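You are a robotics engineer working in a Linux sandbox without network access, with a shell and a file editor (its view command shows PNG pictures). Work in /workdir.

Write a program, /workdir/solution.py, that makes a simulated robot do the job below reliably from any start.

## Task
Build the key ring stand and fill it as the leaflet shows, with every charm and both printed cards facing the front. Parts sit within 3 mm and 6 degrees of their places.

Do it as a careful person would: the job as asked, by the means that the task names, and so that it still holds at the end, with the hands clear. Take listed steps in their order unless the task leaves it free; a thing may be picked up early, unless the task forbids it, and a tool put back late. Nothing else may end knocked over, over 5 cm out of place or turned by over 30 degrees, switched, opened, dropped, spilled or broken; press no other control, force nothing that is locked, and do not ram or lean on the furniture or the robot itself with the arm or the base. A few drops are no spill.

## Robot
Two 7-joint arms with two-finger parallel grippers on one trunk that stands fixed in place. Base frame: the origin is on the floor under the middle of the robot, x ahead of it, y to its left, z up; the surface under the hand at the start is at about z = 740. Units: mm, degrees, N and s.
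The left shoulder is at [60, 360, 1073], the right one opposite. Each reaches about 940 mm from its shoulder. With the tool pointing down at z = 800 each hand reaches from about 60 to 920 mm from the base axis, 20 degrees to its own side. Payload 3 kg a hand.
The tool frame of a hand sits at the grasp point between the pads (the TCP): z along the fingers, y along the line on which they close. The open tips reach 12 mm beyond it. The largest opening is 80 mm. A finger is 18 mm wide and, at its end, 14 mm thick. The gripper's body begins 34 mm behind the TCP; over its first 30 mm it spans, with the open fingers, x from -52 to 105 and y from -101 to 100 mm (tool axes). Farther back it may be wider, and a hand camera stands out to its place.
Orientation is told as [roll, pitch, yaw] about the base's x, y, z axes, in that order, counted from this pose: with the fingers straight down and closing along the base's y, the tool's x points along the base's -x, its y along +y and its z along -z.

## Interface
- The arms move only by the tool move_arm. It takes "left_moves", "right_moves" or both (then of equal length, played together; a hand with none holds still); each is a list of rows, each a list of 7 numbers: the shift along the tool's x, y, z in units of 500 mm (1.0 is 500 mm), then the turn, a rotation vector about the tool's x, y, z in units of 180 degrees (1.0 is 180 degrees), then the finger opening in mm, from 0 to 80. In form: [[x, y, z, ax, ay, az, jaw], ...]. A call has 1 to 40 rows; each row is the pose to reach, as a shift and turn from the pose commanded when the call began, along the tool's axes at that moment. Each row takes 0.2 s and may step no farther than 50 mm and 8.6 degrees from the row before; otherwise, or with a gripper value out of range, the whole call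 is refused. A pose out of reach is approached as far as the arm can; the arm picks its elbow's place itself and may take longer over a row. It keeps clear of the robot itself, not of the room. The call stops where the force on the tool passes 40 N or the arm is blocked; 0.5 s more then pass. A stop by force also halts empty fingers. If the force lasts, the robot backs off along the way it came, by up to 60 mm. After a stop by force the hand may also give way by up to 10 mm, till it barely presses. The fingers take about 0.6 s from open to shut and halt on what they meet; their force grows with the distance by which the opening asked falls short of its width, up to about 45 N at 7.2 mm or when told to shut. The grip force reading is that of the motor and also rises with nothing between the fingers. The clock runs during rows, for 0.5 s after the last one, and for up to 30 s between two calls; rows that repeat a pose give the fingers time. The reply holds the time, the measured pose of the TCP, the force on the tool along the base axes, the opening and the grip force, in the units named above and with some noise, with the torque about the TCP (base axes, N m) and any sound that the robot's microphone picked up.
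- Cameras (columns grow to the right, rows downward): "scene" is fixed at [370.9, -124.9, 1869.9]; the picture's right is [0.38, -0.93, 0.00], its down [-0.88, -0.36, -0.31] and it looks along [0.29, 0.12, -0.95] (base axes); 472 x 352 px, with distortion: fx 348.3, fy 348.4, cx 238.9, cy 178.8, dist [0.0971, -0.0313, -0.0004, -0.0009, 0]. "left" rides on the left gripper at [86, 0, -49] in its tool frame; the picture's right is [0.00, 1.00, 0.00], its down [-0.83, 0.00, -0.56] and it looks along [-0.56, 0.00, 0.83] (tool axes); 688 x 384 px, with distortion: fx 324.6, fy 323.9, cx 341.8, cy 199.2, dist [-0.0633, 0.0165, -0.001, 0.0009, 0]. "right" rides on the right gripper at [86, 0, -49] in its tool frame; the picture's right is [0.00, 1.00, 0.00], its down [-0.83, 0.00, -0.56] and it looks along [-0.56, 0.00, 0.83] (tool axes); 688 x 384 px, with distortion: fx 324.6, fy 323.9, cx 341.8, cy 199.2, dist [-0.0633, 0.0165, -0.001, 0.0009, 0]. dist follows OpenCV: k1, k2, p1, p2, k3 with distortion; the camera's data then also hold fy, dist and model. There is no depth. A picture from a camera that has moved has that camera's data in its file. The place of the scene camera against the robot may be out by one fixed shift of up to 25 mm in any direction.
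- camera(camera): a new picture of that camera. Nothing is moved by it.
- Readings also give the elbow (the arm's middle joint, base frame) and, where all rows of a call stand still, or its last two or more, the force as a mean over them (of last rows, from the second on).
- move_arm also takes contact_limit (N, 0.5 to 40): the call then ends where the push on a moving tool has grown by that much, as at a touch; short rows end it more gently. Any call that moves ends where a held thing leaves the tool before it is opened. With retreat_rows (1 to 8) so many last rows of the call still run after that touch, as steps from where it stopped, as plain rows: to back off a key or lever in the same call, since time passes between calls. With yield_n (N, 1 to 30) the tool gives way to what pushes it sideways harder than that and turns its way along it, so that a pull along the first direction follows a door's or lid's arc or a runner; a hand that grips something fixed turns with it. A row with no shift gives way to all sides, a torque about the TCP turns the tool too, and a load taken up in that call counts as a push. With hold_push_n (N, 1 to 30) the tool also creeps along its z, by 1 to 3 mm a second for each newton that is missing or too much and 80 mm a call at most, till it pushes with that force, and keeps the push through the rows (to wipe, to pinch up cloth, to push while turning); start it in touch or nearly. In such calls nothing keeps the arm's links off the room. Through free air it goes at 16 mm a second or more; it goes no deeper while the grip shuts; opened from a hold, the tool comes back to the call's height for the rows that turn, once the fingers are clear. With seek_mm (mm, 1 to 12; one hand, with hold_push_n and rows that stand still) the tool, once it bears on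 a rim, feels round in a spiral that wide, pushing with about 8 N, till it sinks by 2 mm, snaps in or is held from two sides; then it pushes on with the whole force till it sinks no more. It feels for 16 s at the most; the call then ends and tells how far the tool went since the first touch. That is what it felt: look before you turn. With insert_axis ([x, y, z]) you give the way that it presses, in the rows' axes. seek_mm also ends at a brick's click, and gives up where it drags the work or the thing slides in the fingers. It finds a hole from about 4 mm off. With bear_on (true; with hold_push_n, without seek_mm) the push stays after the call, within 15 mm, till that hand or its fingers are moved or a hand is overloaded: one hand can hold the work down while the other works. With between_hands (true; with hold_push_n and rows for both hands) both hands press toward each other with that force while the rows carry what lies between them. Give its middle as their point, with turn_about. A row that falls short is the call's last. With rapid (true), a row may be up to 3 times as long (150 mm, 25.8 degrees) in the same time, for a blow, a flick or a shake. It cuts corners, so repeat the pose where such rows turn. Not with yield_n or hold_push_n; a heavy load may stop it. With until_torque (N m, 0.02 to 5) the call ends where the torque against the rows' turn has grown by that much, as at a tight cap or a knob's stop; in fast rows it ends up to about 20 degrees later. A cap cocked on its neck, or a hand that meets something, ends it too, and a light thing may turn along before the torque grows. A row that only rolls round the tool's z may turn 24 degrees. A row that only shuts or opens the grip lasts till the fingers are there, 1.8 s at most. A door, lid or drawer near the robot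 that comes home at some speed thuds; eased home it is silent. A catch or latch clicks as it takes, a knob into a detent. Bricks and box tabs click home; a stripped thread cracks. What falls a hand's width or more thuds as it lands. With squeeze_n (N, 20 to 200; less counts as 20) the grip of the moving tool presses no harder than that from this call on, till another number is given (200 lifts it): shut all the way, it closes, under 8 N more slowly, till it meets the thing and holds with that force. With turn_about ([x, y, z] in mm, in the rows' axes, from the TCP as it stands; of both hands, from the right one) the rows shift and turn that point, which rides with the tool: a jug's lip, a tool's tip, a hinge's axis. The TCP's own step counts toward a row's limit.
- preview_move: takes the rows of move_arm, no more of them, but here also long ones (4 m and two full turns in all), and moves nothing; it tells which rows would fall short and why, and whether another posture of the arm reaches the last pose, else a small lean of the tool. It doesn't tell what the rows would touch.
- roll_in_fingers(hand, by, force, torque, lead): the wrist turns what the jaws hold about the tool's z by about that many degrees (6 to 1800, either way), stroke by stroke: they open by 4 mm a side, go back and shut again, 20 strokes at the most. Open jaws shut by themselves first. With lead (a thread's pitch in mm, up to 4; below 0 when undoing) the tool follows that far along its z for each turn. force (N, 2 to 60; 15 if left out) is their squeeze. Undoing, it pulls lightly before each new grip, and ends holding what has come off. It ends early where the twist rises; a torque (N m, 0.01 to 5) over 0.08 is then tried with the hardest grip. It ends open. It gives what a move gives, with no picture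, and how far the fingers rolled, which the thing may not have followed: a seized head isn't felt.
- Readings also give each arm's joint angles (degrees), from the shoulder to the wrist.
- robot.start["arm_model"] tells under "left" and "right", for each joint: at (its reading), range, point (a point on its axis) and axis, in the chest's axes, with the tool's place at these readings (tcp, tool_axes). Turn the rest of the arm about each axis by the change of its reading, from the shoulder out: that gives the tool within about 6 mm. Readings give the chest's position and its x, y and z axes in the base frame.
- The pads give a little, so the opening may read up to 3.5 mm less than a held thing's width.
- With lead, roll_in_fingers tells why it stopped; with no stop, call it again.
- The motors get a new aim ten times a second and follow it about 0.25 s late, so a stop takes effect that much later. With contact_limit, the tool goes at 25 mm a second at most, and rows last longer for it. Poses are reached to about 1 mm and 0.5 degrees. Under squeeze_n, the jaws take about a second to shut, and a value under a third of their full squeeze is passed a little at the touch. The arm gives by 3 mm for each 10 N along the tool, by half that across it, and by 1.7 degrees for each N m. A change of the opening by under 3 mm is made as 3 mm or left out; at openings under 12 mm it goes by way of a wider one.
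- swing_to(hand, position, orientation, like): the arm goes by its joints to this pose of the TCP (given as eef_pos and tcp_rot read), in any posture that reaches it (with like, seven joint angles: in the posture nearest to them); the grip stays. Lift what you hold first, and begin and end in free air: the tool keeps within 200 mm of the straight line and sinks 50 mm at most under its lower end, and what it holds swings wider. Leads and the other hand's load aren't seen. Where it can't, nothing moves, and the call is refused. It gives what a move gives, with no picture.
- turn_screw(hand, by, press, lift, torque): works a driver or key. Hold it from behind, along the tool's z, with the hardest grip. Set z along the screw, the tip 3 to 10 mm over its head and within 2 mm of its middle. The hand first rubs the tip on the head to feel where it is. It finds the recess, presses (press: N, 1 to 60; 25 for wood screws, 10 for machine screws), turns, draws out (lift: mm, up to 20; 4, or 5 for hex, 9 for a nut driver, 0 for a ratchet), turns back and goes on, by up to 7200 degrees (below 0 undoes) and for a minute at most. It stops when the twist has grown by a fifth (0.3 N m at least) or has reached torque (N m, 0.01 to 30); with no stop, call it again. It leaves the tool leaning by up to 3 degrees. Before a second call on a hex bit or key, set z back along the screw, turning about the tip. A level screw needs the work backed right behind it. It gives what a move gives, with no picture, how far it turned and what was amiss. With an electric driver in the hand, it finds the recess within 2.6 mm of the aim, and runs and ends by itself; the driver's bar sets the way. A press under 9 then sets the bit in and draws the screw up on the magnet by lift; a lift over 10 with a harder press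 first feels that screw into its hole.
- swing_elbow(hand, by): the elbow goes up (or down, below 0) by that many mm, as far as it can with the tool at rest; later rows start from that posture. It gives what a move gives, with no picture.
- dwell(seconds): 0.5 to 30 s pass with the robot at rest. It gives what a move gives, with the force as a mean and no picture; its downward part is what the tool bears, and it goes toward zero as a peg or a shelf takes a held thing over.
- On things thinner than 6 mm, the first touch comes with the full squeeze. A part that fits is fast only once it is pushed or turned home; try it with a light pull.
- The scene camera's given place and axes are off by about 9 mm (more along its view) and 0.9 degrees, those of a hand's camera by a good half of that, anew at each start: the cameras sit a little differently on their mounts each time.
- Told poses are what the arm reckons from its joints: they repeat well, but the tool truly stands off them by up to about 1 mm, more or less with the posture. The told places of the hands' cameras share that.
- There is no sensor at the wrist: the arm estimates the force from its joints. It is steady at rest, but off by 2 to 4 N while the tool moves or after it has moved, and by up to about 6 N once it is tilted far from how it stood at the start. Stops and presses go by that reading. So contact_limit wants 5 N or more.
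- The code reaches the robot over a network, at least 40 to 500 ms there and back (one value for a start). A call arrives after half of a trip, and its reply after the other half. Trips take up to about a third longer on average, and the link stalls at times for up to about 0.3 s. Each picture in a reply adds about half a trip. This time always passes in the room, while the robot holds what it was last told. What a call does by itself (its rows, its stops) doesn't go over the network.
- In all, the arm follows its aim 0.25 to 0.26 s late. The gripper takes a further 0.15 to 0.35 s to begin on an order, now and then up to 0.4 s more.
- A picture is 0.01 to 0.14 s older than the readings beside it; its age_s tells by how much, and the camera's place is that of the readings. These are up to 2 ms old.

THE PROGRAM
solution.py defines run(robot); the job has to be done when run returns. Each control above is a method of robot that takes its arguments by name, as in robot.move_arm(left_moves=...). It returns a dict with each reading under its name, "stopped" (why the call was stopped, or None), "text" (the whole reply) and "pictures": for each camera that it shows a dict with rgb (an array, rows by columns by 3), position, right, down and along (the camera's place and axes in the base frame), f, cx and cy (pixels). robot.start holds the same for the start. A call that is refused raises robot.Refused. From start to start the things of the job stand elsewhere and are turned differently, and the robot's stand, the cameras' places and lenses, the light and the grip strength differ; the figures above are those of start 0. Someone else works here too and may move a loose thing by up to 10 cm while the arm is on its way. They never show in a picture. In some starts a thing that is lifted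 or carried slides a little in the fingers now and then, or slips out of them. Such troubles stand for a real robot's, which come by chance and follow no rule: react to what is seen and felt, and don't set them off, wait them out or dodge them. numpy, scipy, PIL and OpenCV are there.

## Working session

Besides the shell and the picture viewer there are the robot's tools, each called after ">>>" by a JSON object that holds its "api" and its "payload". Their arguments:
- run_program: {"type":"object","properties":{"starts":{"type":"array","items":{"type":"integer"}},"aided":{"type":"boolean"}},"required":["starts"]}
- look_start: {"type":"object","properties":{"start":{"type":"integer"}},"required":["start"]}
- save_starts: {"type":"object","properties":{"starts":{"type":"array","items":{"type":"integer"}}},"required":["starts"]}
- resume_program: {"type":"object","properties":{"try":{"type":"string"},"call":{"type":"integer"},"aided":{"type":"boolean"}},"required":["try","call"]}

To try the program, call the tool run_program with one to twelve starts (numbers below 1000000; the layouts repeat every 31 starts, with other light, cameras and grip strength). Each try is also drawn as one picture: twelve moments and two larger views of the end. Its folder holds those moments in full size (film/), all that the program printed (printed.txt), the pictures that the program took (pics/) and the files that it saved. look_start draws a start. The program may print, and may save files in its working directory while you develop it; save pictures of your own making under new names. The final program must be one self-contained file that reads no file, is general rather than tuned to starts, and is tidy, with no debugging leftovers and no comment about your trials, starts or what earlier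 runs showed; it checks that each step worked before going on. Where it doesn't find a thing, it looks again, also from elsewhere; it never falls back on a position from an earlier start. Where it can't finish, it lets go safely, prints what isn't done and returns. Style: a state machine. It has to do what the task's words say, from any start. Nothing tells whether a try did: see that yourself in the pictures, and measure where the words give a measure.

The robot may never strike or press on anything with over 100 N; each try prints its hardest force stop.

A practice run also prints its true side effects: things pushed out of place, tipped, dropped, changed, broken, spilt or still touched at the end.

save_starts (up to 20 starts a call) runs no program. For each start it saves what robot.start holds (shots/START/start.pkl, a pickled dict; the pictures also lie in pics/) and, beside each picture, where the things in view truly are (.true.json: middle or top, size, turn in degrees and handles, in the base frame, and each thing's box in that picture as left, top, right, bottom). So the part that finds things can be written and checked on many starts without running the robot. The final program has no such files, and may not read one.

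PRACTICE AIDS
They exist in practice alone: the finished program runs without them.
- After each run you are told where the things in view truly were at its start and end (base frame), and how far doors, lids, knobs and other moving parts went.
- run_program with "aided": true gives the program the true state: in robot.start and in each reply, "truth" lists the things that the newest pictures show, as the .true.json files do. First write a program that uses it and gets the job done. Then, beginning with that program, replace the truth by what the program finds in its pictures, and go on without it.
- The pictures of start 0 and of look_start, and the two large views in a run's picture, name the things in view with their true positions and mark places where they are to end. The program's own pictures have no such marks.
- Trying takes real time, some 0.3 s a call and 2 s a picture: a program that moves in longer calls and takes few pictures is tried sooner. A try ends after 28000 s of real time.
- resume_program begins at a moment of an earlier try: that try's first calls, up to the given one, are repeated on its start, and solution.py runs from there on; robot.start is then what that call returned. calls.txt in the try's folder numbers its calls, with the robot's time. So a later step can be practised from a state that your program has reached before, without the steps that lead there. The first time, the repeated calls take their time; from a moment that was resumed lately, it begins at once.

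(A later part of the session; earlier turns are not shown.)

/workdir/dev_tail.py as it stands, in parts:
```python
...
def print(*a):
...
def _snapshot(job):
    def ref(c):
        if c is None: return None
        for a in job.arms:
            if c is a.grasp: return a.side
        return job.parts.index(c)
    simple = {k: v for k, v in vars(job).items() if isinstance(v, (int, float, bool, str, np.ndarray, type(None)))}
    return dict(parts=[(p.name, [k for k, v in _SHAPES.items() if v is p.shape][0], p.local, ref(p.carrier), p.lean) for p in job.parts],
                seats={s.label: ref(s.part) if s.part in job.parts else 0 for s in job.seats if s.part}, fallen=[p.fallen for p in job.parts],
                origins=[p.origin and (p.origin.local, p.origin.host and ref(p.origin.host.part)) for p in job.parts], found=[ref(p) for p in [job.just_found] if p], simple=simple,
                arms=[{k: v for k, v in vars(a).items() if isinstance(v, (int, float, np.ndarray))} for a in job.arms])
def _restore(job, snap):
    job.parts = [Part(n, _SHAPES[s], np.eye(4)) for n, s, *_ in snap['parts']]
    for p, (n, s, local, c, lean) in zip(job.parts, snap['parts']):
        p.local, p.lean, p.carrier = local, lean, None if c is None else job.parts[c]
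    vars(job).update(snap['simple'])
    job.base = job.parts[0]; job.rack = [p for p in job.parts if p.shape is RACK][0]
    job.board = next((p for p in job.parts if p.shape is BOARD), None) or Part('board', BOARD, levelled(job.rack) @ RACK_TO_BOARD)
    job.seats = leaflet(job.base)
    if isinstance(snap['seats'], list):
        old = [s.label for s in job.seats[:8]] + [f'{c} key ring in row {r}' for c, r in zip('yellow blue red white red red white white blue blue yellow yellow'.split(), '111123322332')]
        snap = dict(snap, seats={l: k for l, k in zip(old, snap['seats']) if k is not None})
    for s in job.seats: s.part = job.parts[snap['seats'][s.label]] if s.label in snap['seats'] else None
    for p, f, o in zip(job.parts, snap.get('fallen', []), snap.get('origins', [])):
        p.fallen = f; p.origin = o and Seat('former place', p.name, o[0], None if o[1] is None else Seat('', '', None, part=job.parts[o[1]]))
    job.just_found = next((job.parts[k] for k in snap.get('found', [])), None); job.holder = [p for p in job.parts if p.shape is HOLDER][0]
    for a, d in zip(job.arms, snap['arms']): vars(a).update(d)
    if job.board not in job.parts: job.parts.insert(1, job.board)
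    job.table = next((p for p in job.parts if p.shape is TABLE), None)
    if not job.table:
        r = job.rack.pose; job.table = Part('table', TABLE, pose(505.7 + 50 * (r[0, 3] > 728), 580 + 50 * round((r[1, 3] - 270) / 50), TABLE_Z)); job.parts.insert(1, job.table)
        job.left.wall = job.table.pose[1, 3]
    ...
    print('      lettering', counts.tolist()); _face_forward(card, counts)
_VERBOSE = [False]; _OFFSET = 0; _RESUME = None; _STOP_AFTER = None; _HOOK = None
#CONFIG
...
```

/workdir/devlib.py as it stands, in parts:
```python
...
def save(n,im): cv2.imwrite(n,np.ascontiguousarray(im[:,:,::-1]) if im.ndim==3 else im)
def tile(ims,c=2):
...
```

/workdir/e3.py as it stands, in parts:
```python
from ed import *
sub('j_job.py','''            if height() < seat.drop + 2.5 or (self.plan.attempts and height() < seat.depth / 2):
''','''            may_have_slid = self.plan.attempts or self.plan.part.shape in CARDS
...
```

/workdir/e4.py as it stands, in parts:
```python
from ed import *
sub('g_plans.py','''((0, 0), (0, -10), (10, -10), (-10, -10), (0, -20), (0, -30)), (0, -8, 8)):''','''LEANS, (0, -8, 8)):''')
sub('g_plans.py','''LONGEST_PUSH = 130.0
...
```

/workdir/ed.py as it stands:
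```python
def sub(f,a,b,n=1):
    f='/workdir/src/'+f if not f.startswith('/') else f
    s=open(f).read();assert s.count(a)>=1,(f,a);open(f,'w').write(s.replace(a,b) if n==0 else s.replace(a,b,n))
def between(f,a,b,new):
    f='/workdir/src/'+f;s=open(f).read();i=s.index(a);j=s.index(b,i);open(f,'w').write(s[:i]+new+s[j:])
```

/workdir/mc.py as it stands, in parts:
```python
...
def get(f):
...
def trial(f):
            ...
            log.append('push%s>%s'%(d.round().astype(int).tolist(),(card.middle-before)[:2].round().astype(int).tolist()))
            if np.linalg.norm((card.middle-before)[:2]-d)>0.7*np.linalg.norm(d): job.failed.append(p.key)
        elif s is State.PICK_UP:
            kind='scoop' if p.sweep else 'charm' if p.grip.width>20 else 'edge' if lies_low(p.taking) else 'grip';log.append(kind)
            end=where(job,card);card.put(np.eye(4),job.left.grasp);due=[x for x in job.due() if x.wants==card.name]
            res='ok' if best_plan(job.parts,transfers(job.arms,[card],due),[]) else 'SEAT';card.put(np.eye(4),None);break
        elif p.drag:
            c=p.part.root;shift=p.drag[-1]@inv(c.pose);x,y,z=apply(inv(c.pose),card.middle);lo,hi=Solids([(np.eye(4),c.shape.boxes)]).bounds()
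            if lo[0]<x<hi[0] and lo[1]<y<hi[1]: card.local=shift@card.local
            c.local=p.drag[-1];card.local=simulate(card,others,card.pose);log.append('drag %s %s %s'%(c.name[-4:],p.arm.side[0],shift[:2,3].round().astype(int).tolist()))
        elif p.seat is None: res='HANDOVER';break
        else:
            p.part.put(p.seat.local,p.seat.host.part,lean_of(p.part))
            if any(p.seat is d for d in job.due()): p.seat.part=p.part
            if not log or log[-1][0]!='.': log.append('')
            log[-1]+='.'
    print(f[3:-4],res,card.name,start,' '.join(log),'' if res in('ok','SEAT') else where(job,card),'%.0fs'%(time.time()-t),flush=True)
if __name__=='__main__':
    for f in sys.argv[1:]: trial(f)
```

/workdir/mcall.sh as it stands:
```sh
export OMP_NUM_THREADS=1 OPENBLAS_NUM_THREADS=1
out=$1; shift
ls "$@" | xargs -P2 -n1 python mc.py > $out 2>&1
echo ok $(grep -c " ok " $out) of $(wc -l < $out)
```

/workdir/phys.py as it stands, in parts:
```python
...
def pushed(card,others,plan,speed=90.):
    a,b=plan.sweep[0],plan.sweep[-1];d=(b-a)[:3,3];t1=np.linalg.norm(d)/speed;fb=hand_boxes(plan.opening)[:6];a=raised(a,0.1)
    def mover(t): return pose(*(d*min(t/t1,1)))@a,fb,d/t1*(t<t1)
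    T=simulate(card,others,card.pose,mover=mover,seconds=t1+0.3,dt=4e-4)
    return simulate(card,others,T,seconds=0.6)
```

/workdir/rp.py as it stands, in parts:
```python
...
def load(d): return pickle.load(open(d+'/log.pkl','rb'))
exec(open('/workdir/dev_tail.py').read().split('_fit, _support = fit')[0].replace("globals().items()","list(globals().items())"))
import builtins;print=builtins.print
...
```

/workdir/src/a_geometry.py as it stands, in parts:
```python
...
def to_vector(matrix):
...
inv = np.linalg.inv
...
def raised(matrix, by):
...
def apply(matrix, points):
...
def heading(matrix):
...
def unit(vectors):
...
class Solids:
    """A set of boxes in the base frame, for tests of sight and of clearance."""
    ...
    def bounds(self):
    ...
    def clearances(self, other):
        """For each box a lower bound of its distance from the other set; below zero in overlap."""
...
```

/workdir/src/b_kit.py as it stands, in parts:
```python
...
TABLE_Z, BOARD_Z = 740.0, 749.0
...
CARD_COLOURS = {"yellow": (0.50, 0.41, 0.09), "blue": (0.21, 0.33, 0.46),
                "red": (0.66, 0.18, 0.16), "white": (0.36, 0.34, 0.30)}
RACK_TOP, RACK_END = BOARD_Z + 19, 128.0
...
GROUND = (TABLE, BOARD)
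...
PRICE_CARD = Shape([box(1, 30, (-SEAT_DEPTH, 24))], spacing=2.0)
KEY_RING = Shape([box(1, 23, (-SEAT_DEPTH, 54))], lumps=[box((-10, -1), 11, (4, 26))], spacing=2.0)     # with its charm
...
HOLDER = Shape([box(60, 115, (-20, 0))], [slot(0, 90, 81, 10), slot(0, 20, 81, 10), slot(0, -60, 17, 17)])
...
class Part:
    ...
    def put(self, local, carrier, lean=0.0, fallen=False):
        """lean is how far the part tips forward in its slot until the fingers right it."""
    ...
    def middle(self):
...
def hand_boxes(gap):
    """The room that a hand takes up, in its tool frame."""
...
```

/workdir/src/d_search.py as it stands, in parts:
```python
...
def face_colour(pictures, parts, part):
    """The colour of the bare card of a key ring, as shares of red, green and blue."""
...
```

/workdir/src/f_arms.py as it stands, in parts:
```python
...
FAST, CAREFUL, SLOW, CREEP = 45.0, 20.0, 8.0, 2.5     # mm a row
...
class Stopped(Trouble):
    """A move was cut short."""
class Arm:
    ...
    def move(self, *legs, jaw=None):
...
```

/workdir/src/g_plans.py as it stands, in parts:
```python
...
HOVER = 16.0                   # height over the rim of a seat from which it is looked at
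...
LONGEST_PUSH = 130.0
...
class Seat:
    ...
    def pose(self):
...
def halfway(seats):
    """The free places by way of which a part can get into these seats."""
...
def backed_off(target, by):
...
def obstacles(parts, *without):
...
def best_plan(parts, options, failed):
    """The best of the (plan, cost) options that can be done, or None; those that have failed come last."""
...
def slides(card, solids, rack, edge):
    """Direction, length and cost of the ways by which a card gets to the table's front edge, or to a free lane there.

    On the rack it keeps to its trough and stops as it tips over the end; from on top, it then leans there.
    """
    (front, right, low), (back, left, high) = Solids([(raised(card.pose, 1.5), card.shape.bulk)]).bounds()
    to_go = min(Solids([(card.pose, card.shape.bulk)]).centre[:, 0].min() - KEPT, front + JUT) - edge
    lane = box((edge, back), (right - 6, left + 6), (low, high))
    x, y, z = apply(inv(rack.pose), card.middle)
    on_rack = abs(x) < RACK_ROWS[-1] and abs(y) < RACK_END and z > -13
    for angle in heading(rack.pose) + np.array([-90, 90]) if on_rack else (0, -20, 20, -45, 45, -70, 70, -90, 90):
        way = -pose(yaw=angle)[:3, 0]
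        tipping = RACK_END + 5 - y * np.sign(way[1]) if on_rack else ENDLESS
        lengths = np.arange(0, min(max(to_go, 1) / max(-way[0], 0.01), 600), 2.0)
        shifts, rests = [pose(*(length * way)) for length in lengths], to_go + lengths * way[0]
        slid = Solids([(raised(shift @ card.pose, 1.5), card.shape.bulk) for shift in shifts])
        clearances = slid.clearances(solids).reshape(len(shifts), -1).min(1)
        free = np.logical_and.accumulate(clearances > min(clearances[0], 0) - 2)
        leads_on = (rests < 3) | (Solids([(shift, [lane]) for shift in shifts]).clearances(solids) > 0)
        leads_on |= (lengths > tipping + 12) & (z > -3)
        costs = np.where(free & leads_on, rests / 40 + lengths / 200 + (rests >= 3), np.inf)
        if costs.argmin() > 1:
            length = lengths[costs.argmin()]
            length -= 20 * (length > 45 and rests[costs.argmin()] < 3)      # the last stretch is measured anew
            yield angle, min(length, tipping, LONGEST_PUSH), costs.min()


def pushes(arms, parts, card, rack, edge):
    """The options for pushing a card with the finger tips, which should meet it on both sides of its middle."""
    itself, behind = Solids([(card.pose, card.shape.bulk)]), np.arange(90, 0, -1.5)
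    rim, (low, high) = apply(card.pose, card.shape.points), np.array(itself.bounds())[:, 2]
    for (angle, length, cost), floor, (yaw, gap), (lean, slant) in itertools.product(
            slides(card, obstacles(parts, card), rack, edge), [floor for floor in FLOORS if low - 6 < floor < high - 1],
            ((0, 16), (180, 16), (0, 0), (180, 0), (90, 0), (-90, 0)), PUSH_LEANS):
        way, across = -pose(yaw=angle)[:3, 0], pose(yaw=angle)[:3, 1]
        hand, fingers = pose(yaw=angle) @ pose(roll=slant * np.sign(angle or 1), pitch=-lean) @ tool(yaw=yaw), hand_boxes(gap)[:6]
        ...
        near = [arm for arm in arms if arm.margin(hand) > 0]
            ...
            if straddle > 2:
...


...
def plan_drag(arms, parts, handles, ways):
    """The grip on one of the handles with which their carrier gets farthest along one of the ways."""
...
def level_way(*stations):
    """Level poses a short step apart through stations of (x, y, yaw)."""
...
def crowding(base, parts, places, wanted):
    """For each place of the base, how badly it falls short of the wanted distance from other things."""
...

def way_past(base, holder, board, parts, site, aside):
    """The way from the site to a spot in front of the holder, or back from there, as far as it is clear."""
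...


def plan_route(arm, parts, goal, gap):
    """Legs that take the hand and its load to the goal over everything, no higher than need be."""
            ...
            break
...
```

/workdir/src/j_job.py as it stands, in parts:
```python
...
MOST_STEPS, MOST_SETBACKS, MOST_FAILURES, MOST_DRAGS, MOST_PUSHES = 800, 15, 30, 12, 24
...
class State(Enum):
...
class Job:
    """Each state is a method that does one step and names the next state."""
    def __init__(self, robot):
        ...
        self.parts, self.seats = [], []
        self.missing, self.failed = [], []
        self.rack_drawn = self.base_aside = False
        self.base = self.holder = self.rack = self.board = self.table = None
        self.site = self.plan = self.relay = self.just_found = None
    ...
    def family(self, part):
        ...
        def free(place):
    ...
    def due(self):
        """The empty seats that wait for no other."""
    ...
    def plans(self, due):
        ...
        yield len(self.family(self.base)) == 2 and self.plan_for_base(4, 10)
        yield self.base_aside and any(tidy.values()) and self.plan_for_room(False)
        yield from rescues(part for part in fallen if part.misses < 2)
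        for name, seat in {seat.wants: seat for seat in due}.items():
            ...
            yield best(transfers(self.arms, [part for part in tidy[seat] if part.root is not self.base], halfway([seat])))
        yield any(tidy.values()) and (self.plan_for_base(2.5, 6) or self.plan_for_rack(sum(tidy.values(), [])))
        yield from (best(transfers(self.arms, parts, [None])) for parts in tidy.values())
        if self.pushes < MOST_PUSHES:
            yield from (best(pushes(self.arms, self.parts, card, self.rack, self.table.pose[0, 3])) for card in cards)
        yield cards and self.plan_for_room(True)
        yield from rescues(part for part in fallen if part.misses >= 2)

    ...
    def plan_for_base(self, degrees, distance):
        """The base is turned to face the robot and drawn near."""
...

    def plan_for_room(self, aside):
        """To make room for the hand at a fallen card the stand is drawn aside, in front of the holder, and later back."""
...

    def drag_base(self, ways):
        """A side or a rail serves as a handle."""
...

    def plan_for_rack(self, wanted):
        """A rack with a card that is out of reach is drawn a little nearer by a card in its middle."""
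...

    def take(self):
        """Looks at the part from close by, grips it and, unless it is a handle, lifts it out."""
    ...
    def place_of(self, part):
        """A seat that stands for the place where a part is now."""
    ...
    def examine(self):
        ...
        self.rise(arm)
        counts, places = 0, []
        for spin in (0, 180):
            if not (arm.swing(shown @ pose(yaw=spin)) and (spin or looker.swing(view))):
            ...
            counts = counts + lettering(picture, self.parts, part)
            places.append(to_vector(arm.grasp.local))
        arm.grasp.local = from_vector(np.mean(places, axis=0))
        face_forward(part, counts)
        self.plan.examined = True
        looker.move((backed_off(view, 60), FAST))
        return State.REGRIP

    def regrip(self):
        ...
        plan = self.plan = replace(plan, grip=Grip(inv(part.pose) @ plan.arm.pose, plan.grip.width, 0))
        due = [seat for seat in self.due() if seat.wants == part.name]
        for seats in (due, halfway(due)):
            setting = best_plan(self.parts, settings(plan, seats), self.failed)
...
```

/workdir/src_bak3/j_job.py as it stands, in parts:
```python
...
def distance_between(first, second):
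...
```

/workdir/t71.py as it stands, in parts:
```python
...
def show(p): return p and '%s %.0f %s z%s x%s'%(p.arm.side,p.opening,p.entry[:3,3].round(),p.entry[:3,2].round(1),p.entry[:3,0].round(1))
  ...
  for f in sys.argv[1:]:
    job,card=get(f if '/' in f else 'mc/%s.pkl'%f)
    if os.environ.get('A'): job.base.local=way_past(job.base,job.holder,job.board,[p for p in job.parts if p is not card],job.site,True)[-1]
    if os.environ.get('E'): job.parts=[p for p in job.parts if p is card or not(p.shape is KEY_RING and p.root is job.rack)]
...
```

```bash
cd /workdir && cat > t74.py <<'E'
from mc import *
def top(job,card,s=1.6,r=200):
    im=np.full((int(2*r*s),int(2*r*s),3),255,np.uint8);m=card.middle
    for p in sorted(job.parts,key=lambda p:p is card):
        for b in p.shape.bulk:
            c=apply(p.pose,np.array(list(itertools.product(*b.T))))
            h=cv2.convexHull((s*np.c_[r+m[1]-c[:,1],r+m[0]-c[:,0]]).astype(np.int32));cv2.polylines(im,[h],True,(255,0,0) if p is card else (0,0,255) if p.shape in GROUND else (0,0,0),1)
    for c in apply(card.pose,np.array(list(itertools.product([0],*card.shape.boxes[0].T[1:])))): cv2.putText(im,'%.0f'%(c[2]-BOARD_Z),(int(s*(r+m[1]-c[1])),int(s*(r+m[0]-c[0]))),0,0.4,(200,0,0))
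    return im
if __name__=='__main__':
    ims=[]
    for f in sys.argv[1:]:
        job,card=get(f if '/' in f else 'mc/%s.pkl'%f);im=top(job,card,1.3,170);cv2.putText(im,f,(3,14),0,0.5,(0,120,0));ims.append(im)
    save('v/p.png',tile(ims,3))
E
grep 02_00 mc2.txt | cut -c250-600; python t74.py 00_00 mcf/02_00.pkl 12_00 mcf/12_01.pkl 10_06 mcf/00_00e.pkl; export OMP_NUM_THREADS=1; G=1 python t71.py mcf/12_01.pkl mcf/10_06.pkl mcf/00_00e.pkl 12_00 | cut -c1-200
```

```text
8, -8]>[0, 0] push[-8, -8]>[0, 0] drag base l [-54, -149] wait drag base l [46, 152] .................. drag base l [-54, -149] [147, 501, -8] n[-0.0, -0.0, 1.0] 176s
mcf/12_01.pkl price card [ 710. -122.  770.] [0, -42, 21] n[-0.0, -0.0, -1.0] [ 0.85  0.52 -0.  ] rack [702. 220. 768.]
  ways [(-20, 130, 1.0), (-45, 130, 1.4), (-70, 130, 5.1), (-90, 12, 5.9)]
  3116 options
  room -13.6 at 2 margin 43 left 0 [ 724. -149.  787.] z[ 0.2 -0.6 -0.8] x[-0.9 -0.3 -0. ] [-47. 129.] [('post', 6), ('rail', 8), ('rail', 9)]
  room -13.6 at 2 margin 65 right 0 [ 724. -149.  787.] z[ 0.2 -0.6 -0.8] x[-0.9 -0.3 -0. ] [-47. 129.] [('post', 6), ('rail', 8), ('rail', 9)]
  room -15.1 at 2 margin 42 left 0 [ 724. -150.  786.] z[ 0.2 -0.6 -0.8] x[-0.9 -0.3 -0. ] [-47. 129.] [('post', 6), ('rail', 8), ('rail', 9)]
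  room -15.1 at 2 margin 65 right 0 [ 724. -150.  786.] z[ 0.2 -0.6 -0.8] x[-0.9 -0.3 -0. ] [-47. 129.] [('post', 6), ('rail', 8), ('rail', 9)]
  18s
  0 options
  0 options
mcf/10_06.pkl red [ 597. -247.  822.] [-112, -217, 73] n[-0.6, 0.0, 0.8] [-0.77  0.04 -0.64] rack [702. 270. 768.]
  ways []
  0 options
  0s
  0 options
  0 options
mcf/00_00e.pkl sign [790. 312. 769.] [80, 342, 20] n[-0.0, 0.0, 1.0] [ 0.42  0.91 -0.  ] rack [702. 270. 768.]
  ways []
  0 options
  0s
  0 options
  0 options
12_00 sign [794. 260. 769.] [84, 340, 20] n[-0.0, 0.0, 1.0] [0.36 0.93 0.  ] rack [702. 220. 768.]
  ways [(-90, 93, 8.1)]
  482 options
  room 5.5 at 4 margin 73 left 0 [796. 171. 781.] z[ 0.2  0.  -1. ] x[-1.   0.  -0.2] [  0. 100.] []
  room 5.4 at 11 margin 26 left 0 [792. 175. 786.] z[-0.2 -0.4 -0.9] x[-1.   0.1  0.2] [  0. 100.] []
  room 5.4 at 11 margin 26 left 0 [792. 175. 786.] z[-0.2 -0.4 -0.9] x[ 1.  -0.1 -0.2] [  0. 100.] []
  room 5.3 at 11 margin 86 left 0 [796. 175. 786.] z[ 0.2 -0.4 -0.9] x[-1.  -0.1 -0.2] [  0. 100.] []
  3s
  0 options
  0 options
```

View /workdir/v/p.png

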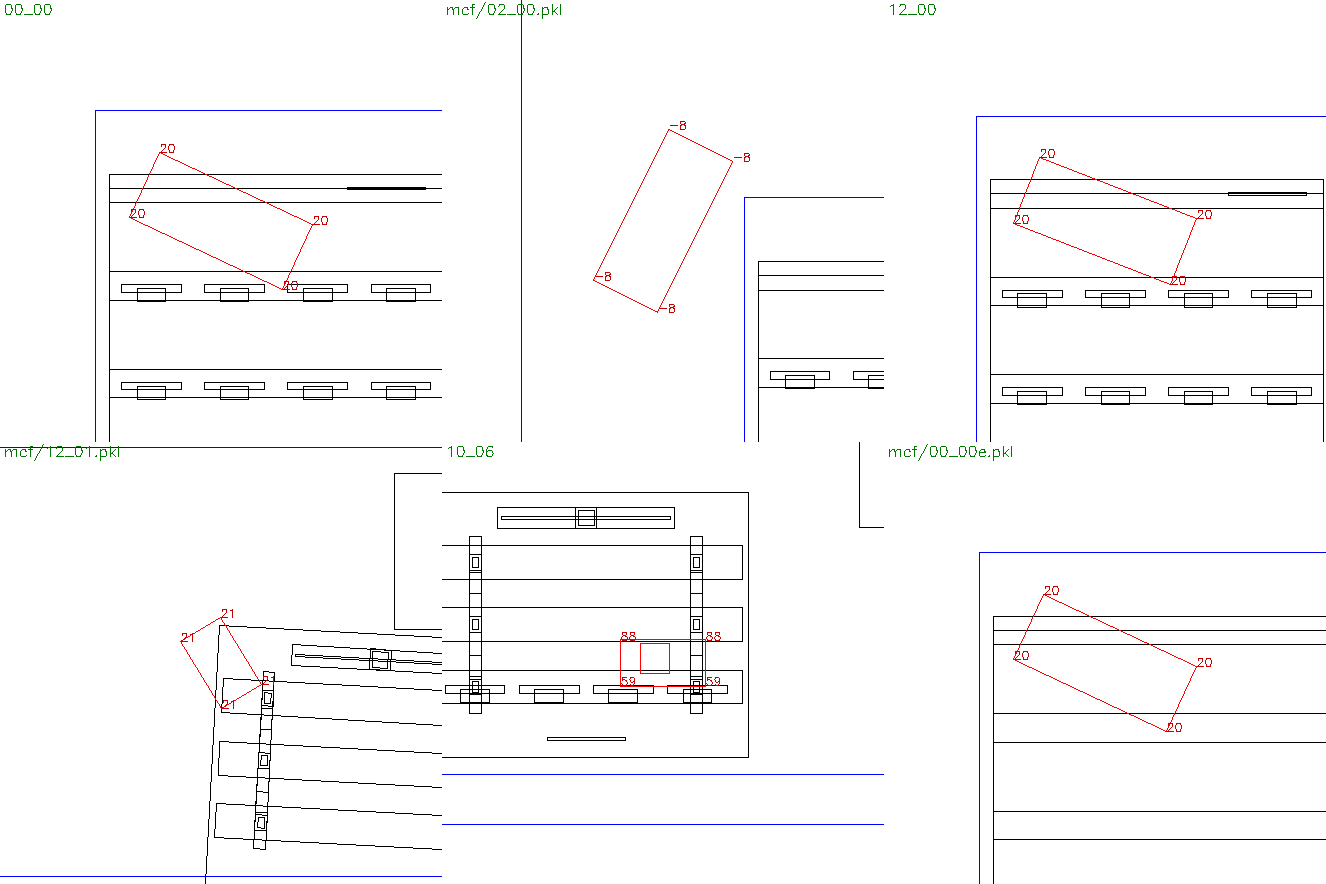

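```bash
cd /workdir && python - <<'E'
from ed import *
j='j_job.py'
sub(j,'''        self.missing, self.failed = [], []
        self.rack_drawn = self.base_aside = False
''','''        self.missing, self.failed, self.rack_shifts = [], [], []
        self.base_aside = False
''')
between(j,'    def plan_for_rack(self, wanted):','    def take(self):','')
sub(j,'''        yield self.base_aside and any(tidy.values()) and self.plan_for_room(False)
''','''        yield self.base_aside and any(tidy.values()) and self.plan_for_return()
''')
sub(j,'''        yield any(tidy.values()) and (self.plan_for_base(2.5, 6) or self.plan_for_rack(sum(tidy.values(), [])))
''','''        yield any(tidy.values()) and self.plan_for_base(2.5, 6)
        yield any(part.root is self.rack for parts in tidy.values() for part in parts) and self.drag_rack(-35, 0)
''')
sub(j,'''        yield cards and self.plan_for_room(True)
''','''        yield from map(self.plan_for_room, cards)
''')
between(j,'    def plan_for_room(self, aside):','    def drag_base(self','''    def plan_for_room(self, card):
        """To make room for the hand at a fallen card, first the stand and then the rack is drawn aside."""
        way = way_past(self.base, self.holder, self.board, self.parts)
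        plan = len(way) > 2 and -60 < card.middle[1] - self.base.pose[1, 3] < 330 and self.drag_base([way])
        self.base_aside |= bool(plan)
        return plan or (0 < self.rack.pose[1, 3] - RACK_END - card.middle[1] < 70 and self.drag_rack(0, 28))

    def plan_for_return(self):
        (x, y), yaw = self.base.pose[:2, 3], heading(self.base.pose)
        self.base_aside = y < self.site[1] - 15
        return self.base_aside and self.drag_base([level_way((x, y, yaw), (x, self.site[1] - 30, yaw), (*self.site, 0))])

    def drag_rack(self, dx, dy):
        """A card near its middle serves as a handle; each shift is made only once."""
        if (dx, dy) in self.rack_shifts:
            return None
        self.rack_shifts.append((dx, dy))
        (x, y), yaw = self.rack.pose[:2, 3], heading(self.rack.pose)
        cards = sorted(self.family(self.rack)[1:], key=lambda card: abs(np.cross(card.local[:3, 3], (dx, dy, 0))[2]))
        return plan_drag(self.arms, self.parts, cards[:6], [level_way((x, y, yaw), (x + dx, y + dy, yaw))])

''')
g='g_plans.py'
between(g,'def way_past(','def plan_route','''def way_past(base, holder, board, parts):
    """The way of the base to a spot in front of the holder, as far as it is clear."""
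    (front, _, _), (_, left, _) = Solids([(holder.pose, HOLDER.boxes)]).bounds()
    x, y = base.pose[:2, 3]
    lane = min(x, max(front - 105, board.pose[0, 3] - 82))
    yaw = -3 if lane > front - 111 else 0          # keeps the leading corner off the holder
    way = level_way((x, y, heading(base.pose)), (lane, min(y, left + 140), yaw), (lane, min(y, left + 15), yaw))
    shortfall = np.sqrt(crowding(base, parts, [base.pose, *way], 2))
    return way[:np.cumprod(shortfall[1:] <= shortfall[0] + 1).sum()]


''')
sub(g,'''        leads_on |= (lengths > tipping + 12) & (z > -3)
''','''        if on_rack:
            leads_on = (lengths > tipping) & (leads_on | (z > -3))
''')
sub(g,'''            yield angle, min(length, tipping, LONGEST_PUSH), costs.min()
''','''            square = np.abs(way @ card.pose[:3, 1:3]).max() > 0.97           # one that lies askew soon slips off
            yield angle, min(length, tipping, LONGEST_PUSH if square else LONGEST_PUSH / 2), costs.min()
''')
sub('/workdir/t71.py','job.site,True)',')')
sub('/workdir/t71.py','card],)','card])')
sub('/workdir/mc.py',"if lo[0]<x<hi[0] and lo[1]<y<hi[1]:","if lo[0]<x<hi[0] and lo[1]<y<hi[1] and z>-15:")
sub('/workdir/dev_tail.py',"    vars(job).update(snap['simple'])","    vars(job).update(snap['simple']); job.rack_shifts = snap.get('rack_shifts', [(-35, 0)] * snap['simple'].get('rack_drawn', 0))[:]")
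sub('/workdir/dev_tail.py',"simple=simple,","simple=simple, rack_shifts=job.rack_shifts[:],")
E
grep -n "def plan_for_rack" -A10 src_bak_ctx11/j_job.py | tail -4; sh mcall.sh mc2.txt $(for k in 00_00 00_01 02_00 08_01 12_00 06_00; do echo mc/$k.pkl; done); sort mc2.txt | cut -c1-330
```

```text
360-        cards = sorted(self.family(self.rack)[1:], key=lambda card: abs(card.local[1, 3]) + card.local[0, 3] / 10)
361-        return plan_drag(self.arms, self.parts, cards[:2], [level_way((x, y, yaw), (x - 35, y, yaw))])
362-
363-    def take(self):
ok 3 of 6
00_00 NONE sign [80, 342, 20] n[-0.0, 0.0, 1.0] drag base l [-29, -150] wait drag base l [21, 152] ................. push[0, 72]>[6, 61] push[0, 36]>[0, 0] push[0, 36]>[0, 0] push[0, -72]>[-5, 2] push[0, -72]>[-2, -58] push[0, -72]>[-10, -61] push[0, -127]>[-10, -122] push[-51, 51]>[-29, 21] push[0, -26]>[0, 0] push[0, -26]>[0, 
00_01 ok price card [78, 151, 5] n[0.0, -0.1, 1.0] drag base l [-29, -150] push[0, -25]>[-1, -15] drag rack l [0, 28] push[-68, 25]>[-46, 11] push[-40, 15]>[-18, 8] push[-20, 7]>[-1, 1] push[-9, 9]>[-1, 1] push[-129, -47]>[-125, -45] push[-67, 0]>[-53, 0] push[-35, 13]>[-7, 2] push[-27, -10]>[-18, -6] edge  153s
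02_00 NONE sign [74, 280, 25] n[-0.2, -0.0, 1.0] push[0, -120]>[60, -85] push[0, 72]>[-11, 60] push[0, 137]>[35, 116] wait .................. [159, 371, 7] n[0.3, -0.0, 1.0] 67s
06_00 ok sign [146, 327, 9] n[-0.4, 0.0, -0.9] push[0, 72]>[9, 64] scoop  11s
08_01 ok price card [31, 193, 8] n[-0.0, -0.0, 1.0] push[0, -33]>[1, -27] drag base l [0, -190] push[0, -37]>[0, -26] drag rack l [0, 28] push[-51, -51]>[-19, -19] push[-137, 0]>[-133, 0] push[-63, 0]>[-59, 0] push[-23, 9]>[-11, 7] scoop  94s
12_00 NONE sign [84, 340, 20] n[-0.0, 0.0, 1.0] push[0, 72]>[0, 0] push[0, 72]>[0, 0] push[0, 72]>[0, 1] drag base l [-26, -151] wait drag base r [18, 152] .................. push[0, 72]>[0, 0] push[0, -72]>[0, 0] push[0, -72]>[0, 0] push[0, 72]>[1, 0] push[0, -72]>[0, 0] push[0, -72]>[4, 2] push[0, 98]>[-16, 13] [74, 355, 14] n
```

```bash
cd /workdir && cat > t75.py <<'E'
from t71 import *
for f in sys.argv[1:]:
    job,card=get(f if '/' in f else 'mc/%s.pkl'%f);others=[p for p in job.parts if p is not card]
    p=best_plan(job.parts,pushes(job.arms,job.parts,card,job.rack,job.table.pose[0,3]),[]);print(show(p),card.middle)
    me=Solids([(card.pose,card.shape.bulk)]);print(me.bounds())
    for T in p.sweep: F=Solids([(T,hand_boxes(p.opening)[:6])]);print(T[:3,3],F.bounds()[0][2].round(1),F.clearances(me).round(1))
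    print(apply(pushed(card,others,p),card.shape.middle))
E
OMP_NUM_THREADS=1 python t75.py 12_00
```

```text
left 0 [794. 163. 781.] z[ 0.  0. -1.] x[-1.  0.  0.] [794.17 260.02 768.97]
(array([745.12, 189.48, 767.92]), array([843.22, 330.56, 770.01]))
[794.17 163.02 781.  ] 769.0 [26.5 26.5 30.  12.5 18.  30. ]
[794.17 171.02 781.  ] 769.0 [18.5 18.5 30.   4.5 18.  30. ]
[794.17 179.02 781.  ] 769.0 [10.5 18.  30.  -1.  18.  30. ]
[794.17 187.02 781.  ] 769.0 [ 2.5 18.  30.  -1.  18.  30. ]
[794.17 195.02 781.  ] 769.0 [-1. 18. 30. -1. 18. 30.]
[794.17 203.02 781.  ] 769.0 [-1. 18. 30. -1. 18. 30.]
[794.17 211.02 781.  ] 769.0 [-1. 18. 30. -1. 18. 30.]
[794.17 219.02 781.  ] 769.0 [-1. 18. 30. -1. 18. 30.]
[794.17 227.02 781.  ] 769.0 [-1. 18. 30. -1. 18. 30.]
[794.17 235.02 781.  ] 769.0 [-1. 18. 30. -1. 18. 30.]
[794.42 260.12 768.97]
```

```bash
cd /workdir && python - <<'E'
from ed import *
sub('/workdir/phys.py',"a=raised(a,0.1)\n","gapz=Solids([(a,fb)]).clearances(obstacles(others)).min();a=raised(a,0.1-(gapz if 0<gapz<2.3 else 0))\n")
E
sh mcall.sh mc2.txt mc/00_00.pkl mc/12_00.pkl mc/1[4-9]_0[01].pkl mc/[23]?_0[01].pkl; sort mc2.txt | cut -c1-300
```

```text
Still running in the background as job /tmp/bash_jobs.1000/f22f2946b498 (pid 17047).
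```

```bash
cd /workdir && cat /tmp/bash_jobs.1000/f22f2946b498/stdout
```

```text
ok 11 of 16
00_00 ok sign [80, 342, 20] n[-0.0, 0.0, 1.0] drag base l [-29, -150] wait drag base l [21, 152] ................. push[0, 72]>[6, 61] push[0, 36]>[0, 0] push[0, 36]>[0, 1] push[0, -72]>[-5, 2] push[0, -72]>[-3, -59] push[0, -72]>[-10, -60] push[0, -128]>[-8, -128] push[-51, 51]>[-30, 23] push[0, -2
12_00 ok sign [84, 340, 20] n[-0.0, 0.0, 1.0] push[0, 72]>[1, 7] push[0, 72]>[1, 7] push[0, 72]>[1, 8] wait .................. push[0, 72]>[1, 60] push[0, 17]>[1, 11] scoop  103s
14_01 ok price card [57, 232, 14] n[-0.4, -0.0, -0.9] push[0, 137]>[2, 132] push[0, 77]>[0, 73] push[0, 45]>[0, 25] push[-137, 0]>[-132, 1] push[-109, 0]>[-103, 2] push[-14, -39]>[-9, -28] push[-12, -33]>[-4, -10] push[-8, -22]>[-3, -7] push[-6, -16]>[-1, -5] scoop  98s
16_00 NONE sign [147, 369, 8] n[-0.4, -0.0, -0.9] wait .................. [147, 369, 8] n[-0.4, -0.0, -0.9] 44s
16_01 NONE price card [127, 188, 15] n[-0.4, 0.0, -0.9] push[0, 72]>[22, 31] push[0, 137]>[0, 1] push[0, 137]>[0, 1] push[0, 137]>[0, 1] drag base r [-79, -153] wait [149, 221, 1] n[-0.0, -0.0, -1.0] 25s
18_00 ok sign [65, 333, 21] n[-0.0, -0.0, 1.0] push[0, 72]>[6, 39] push[0, 72]>[-2, 40] push[0, 28]>[2, 4] push[-25, 68]>[-12, 31] scoop  43s
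18_01 ok price card [-19, 130, 1] n[-0.0, 0.0, -1.0] drag base r [-4, -104] push[-72, 0]>[-52, 11] push[-72, 0]>[-21, 0] push[-72, 0]>[-63, 1] push[-46, -17]>[-25, -11] push[-21, 21]>[-14, 9] edge  112s
20_00 ok sign [85, 352, 18] n[-0.3, 0.0, 1.0] push[0, 72]>[-17, 62] push[0, 26]>[0, 22] push[0, 83]>[0, 61] push[-137, 0]>[-83, -37] push[-133, 0]>[-127, 1] push[-27, 0]>[-21, 2] edge  100s
22_00 ok sign [136, 359, 12] n[-0.4, -0.0, -0.9] wait ................. scoop  27s
22_01 NONE price card [144, 259, 1] n[-0.0, -0.0, -1.0] drag base l [-29, -150] push[0, -133]>[3, -56] push[0, 72]>[1, 26] push[0, 72]>[0, 0] push[0, -72]>[2, -24] push[0, 72]>[0, 31] push[0, -72]>[2, -22] push[0, 72]>[1, 33] push[0, -72]>[3, -23] push[0, 72]>[14, 24] push[0, 137]>[3, 132] push[0, 1
24_00 ok sign [60, 344, 15] n[0.3, -0.0, 1.0] push[0, 96]>[4, 92] scoop  19s
24_01 ok price card [68, 189, 7] n[0.0, -0.0, 1.0] push[0, 137]>[-6, 131] push[0, 120]>[5, 115] push[0, 47]>[-1, 7] push[-25, 68]>[-4, 16] push[-137, 0]>[-132, 2] push[-113, 0]>[-106, -1] push[-25, -25]>[-12, -21] scoop  100s
26_00 NONE sign [149, 347, 7] n[-0.4, -0.0, -0.9] drag base l [-29, -150] wait drag base l [21, 152] ................. drag base l [-29, -150] [149, 347, 7] n[-0.4, -0.0, -0.9] 45s
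26_01 ok price card [104, 121, 1] n[0.0, -0.0, 1.0] drag base l [-29, -150] push[-72, 0]>[-32, 0] push[-35, 13]>[-28, 9] push[-10, 4]>[-5, 2] push[-68, -25]>[-27, -6] push[-72, 0]>[-26, 0] push[-72, 0]>[-26, 0] push[-72, 0]>[-41, 3] push[-12, 12]>[-7, 3] push[-68, -25]>[-25, -9] push[-65, 0]>[-48, -
30_00 NONE sign [147, 373, 8] n[-0.4, 0.0, -0.9] wait ................. [147, 373, 8] n[-0.4, 0.0, -0.9] 31s
30_01 ok price card [56, 203, 15] n[0.4, -0.0, 0.9] push[0, 137]>[11, 129] push[0, 72]>[-8, 62] push[0, 47]>[0, 43] push[0, 45]>[0, 24] push[-137, 0]>[-132, 1] push[-109, 0]>[-103, 2] push[-14, -39]>[-6, -32] push[-15, -42]>[-13, -27] edge  111s
```

```bash
cd /workdir && python - <<'E'
from ed import *
g='g_plans.py'
sub(g,'''def pushes(arms, parts''','''def steepenings(card, solids):
    """The same for the way by which a leaning card slides farther up what it leans on, so that its top edge comes free."""
    normal = card.pose[:3, 0] * np.sign(card.pose[2, 0])
    upward = unit([0, 0, 1] - normal[2] * normal)
    lifted = Solids([(pose(*(1.5 * normal + by * upward)) @ card.pose, card.shape.boxes) for by in (4, 8, 16, 24)])
    if 0.75 < normal[2] < 0.98 and lifted.clearances(solids).min() > 0:
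        yield np.degrees(np.arctan2(normal[1], normal[0])), min(5 / upward[2], 16), 3


def pushes(arms, parts''')
sub(g,'''    for (angle, length, cost), floor, (yaw, gap), (lean, slant) in itertools.product(
            slides(card, obstacles(parts, card), rack, edge), [floor''','''    ways = [*slides(card, obstacles(parts, card), rack, edge), *steepenings(card, obstacles(parts, card))]
    for (angle, length, cost), floor, (yaw, gap), (lean, slant) in itertools.product(
            ways, [floor''')
E
sh mcall.sh mc2.txt $(for k in 16_00 16_01 26_00 30_00 06_00 14_01 20_00 24_00 30_01 10_01 02_08 02_04 02_03 12_10; do echo mc/$k.pkl; done); sort mc2.txt | cut -c1-300
```

```text
Still running in the background as job /tmp/bash_jobs.1000/0c577e0c4716 (pid 17191).
```

```bash
cd /workdir && cat /tmp/bash_jobs.1000/0c577e0c4716/stdout
```

```text
ok 10 of 14
02_03 ok red [-166, 371, 9] n[-0.3, -0.0, 1.0] ........... push[23, 0]>[-17, 0] push[-11, 31]>[-10, 25] edge  219s
02_04 ok yellow [-160, 316, 9] n[-0.3, 0.0, 0.9] .............. push[0, 137]>[2, 135] scoop  92s
02_08 ok red [-15, 391, 16] n[0.2, -0.0, 1.0] ...... push[0, 49]>[-2, 53] scoop  23s
06_00 NONE sign [146, 327, 9] n[-0.4, 0.0, -0.9] push[-21, 0]>[-3, -6] push[0, 137]>[13, 20] push[0, 137]>[0, 8] drag base l [-29, -150] push[0, -137]>[2, -42] push[0, -72]>[0, -2] push[0, 137]>[0, 9] push[0, -137]>[4, -40] wait drag base l [21, 152] ................. drag base l [-29, -150] [162, 2
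10_01 ok price card [75, 249, 14] n[-0.3, 0.0, 1.0] push[0, 72]>[-12, 62] push[0, 129]>[11, 124] push[0, 49]>[1, 7] push[0, -22]>[1, -9] scoop  89s
12_10 ok white [-79, 191, 15] n[-0.0, 0.0, 1.0] ........ drag base l [-26, -151] push[0, -31]>[0, -26] push[0, -41]>[0, -35] push[-101, 0]>[-95, 0] push[-27, 0]>[-21, 0] edge  170s
14_01 ok price card [57, 232, 14] n[-0.4, -0.0, -0.9] push[0, 137]>[2, 132] push[0, 77]>[0, 73] push[0, 45]>[0, 25] push[-137, 0]>[-132, 1] push[-109, 0]>[-103, 2] push[-14, -39]>[-9, -28] push[-12, -33]>[-4, -10] push[-8, -22]>[-3, -7] push[-6, -16]>[-1, -5] scoop  156s
16_00 NONE sign [147, 369, 8] n[-0.4, -0.0, -0.9] push[-21, 0]>[2, 6] wait .................. [150, 375, 1] n[-0.0, -0.0, -1.0] 48s
16_01 ok price card [127, 188, 15] n[-0.4, 0.0, -0.9] push[-19, 0]>[1, 0] push[-19, 0]>[4, 1] push[-19, 0]>[-4, -10] drag base r [-79, -153] scoop  47s
20_00 ok sign [85, 352, 18] n[-0.3, 0.0, 1.0] push[0, 72]>[-17, 62] push[0, 26]>[0, 22] push[18, -15]>[7, -5] scoop  59s
24_00 ok sign [60, 344, 15] n[0.3, -0.0, 1.0] push[0, 96]>[4, 92] scoop  19s
26_00 NONE sign [149, 347, 7] n[-0.4, -0.0, -0.9] push[-21, 0]>[4, -6] drag base l [-29, -150] push[0, -137]>[2, -41] push[0, 137]>[0, 8] push[0, 137]>[0, 8] push[0, 137]>[0, 8] push[0, -137]>[2, -40] push[0, -137]>[4, -40] wait drag base l [21, 152] ................. drag base l [-29, -150] [161, 2
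30_00 NONE sign [147, 373, 8] n[-0.4, 0.0, -0.9] wait ................. [147, 373, 8] n[-0.4, 0.0, -0.9] 48s
30_01 ok price card [56, 203, 15] n[0.4, -0.0, 0.9] push[0, 137]>[11, 129] push[0, 72]>[-8, 62] push[0, 47]>[0, 43] push[0, 45]>[0, 24] push[-137, 0]>[-132, 1] push[-109, 0]>[-103, 2] push[-14, -39]>[-6, -32] push[-15, -42]>[-13, -27] edge  124s
```

```bash
cd /workdir && python - <<'E'
from ed import *
g='g_plans.py'
between(g,'def steepenings(','def pushes(','')
sub(g,'''    ways = [*slides(card, obstacles(parts, card), rack, edge), *steepenings(card, obstacles(parts, card))]
    for (angle, length, cost), floor, (yaw, gap), (lean, slant) in itertools.product(
            ways, [floor''','''    for (angle, length, cost), floor, (yaw, gap), (lean, slant) in itertools.product(
            slides(card, obstacles(parts, card), rack, edge), [floor''')
j='j_job.py'
sub(j,'''        counts, places = 0, []
''','''        counts, places, pictures = 0, [], []
''')
sub(j,'''            places.append(to_vector(arm.grasp.local))
''','''            places.append(to_vector(arm.grasp.local))
            colours.append(face_colour([picture], self.parts, part))
''')
sub(j,'counts, places, pictures = 0, [], []','counts, places, colours = 0, [], []')
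sub(j,'''        self.plan.examined = True
        looker.move((backed_off(view, 60), FAST))
        return State.REGRIP
''','''        if part.shape is KEY_RING and all(colour is not None for colour in colours):
            self.sort_out(part, np.mean(colours, axis=0))
        self.plan.examined = True
        looker.move((backed_off(view, 60), FAST))
        return State.REGRIP

    def sort_out(self, ring, colour):
        """What was picked up may be a neighbour that the fallen key ring knocked out; the two then swap names."""
        misfit = {name: np.linalg.norm(colour - usual) for name, usual in CARD_COLOURS.items()}
        name = min(misfit, key=misfit.get)
        alike = [part for part in self.family(self.rack) if part.name == name]
        if alike and misfit[name] < misfit[ring.name] / 2.5:
            other = min(alike, key=lambda part: distance_between(part.pose, ring.origin.pose))
            ring.name, other.name = name, ring.name
            ring.origin, other.origin = self.place_of(other), ring.origin
            other.put(other.pose, None, fallen=True)
''')
sub(j,'''        due = [seat for seat in self.due() if seat.wants == part.name]
        for seats in (due, halfway(due)):''','''        due = [seat for seat in self.due() if seat.wants == part.name] or [part.origin]
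        for seats in (due, halfway(due)):''')
sub('/workdir/dev_tail.py','_VERBOSE = [False];','''_sort_out = Job.sort_out
def _sort_out2(self, ring, colour):
    print('      colour', ring.name, colour.round(3)); _sort_out(self, ring, colour)
Job.sort_out = _sort_out2
_VERBOSE = [False];''')
E
cat > h3.py <<'E'
def _drop(job, R, rng):
    """practice only: opens the fingers where the carried card is over the gap between rack and stand"""
    arm, seat, part = job.plan.arm, job.plan.seat, job.plan.part
    goal = raised(seat.pose @ inv(arm.grasp.local @ part.local), seat.depth + HOVER)
    path = arm.path(*[(g, min(s, 25)) for g, s in plan_route(arm, job.parts, goal, arm.gap)])
    y = job.rack.pose[1, 3] - RACK_END + rng.uniform(-10, 25)
    row = next(k for k, t in enumerate(path) if t[1, 3] < y)
    arm.move(*((t, 25) for t in path[:row])); arm.move(jaw=float(job.plan.opening))
    arm.move(jaw=0)
    print('DROPPED', part.name, 'row', row, 'at', arm.pose[:3, 3].round())
    raise Stopped('artificial drop')
def _HOOK(job, R):
    rng = np.random.default_rng(5 + int(R.start['left_eef_pos'][0] * 10))
    inner = job.set_in; dropped = []; colours = rng.choice(['red', 'blue'], 1).tolist() + rng.choice(['white', 'yellow'], 1).tolist()
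    def set_in():
        part = job.plan.part
        last = part.shape is KEY_RING and part.origin.host.part is job.rack and not any(p.name == part.name for p in job.family(job.rack))
        if part in dropped or not (part.shape is PRICE_CARD or (last and part.name in colours)): return inner()
        dropped.append(part)
        _drop(job, R, rng)
    job.set_in = set_in
MOST_SETBACKS=40;MOST_PUSHES=40;MOST_FAILURES=60;MOST_DRAGS=20
E
python mk.py hook h3.py; cat ov.sh
```

```text
# ov.sh RUNDIR: overview without plain errands
awk '/#[0-9]+/{match($0,/#[0-9]+/);n=substr($0,RSTART,RLENGTH)} /^PLAN/{ if ($0 ~ /free|scoop|push|drag/ || all) print; next} /FOUND|DROPPED|^[a-z_]*: |has to wait|not to be found/{ if ($0 !~ /artificial/) print n, $0}' all=$2 $1/trace.txt | sed 's/  */ /g' | cut -c1-135
```

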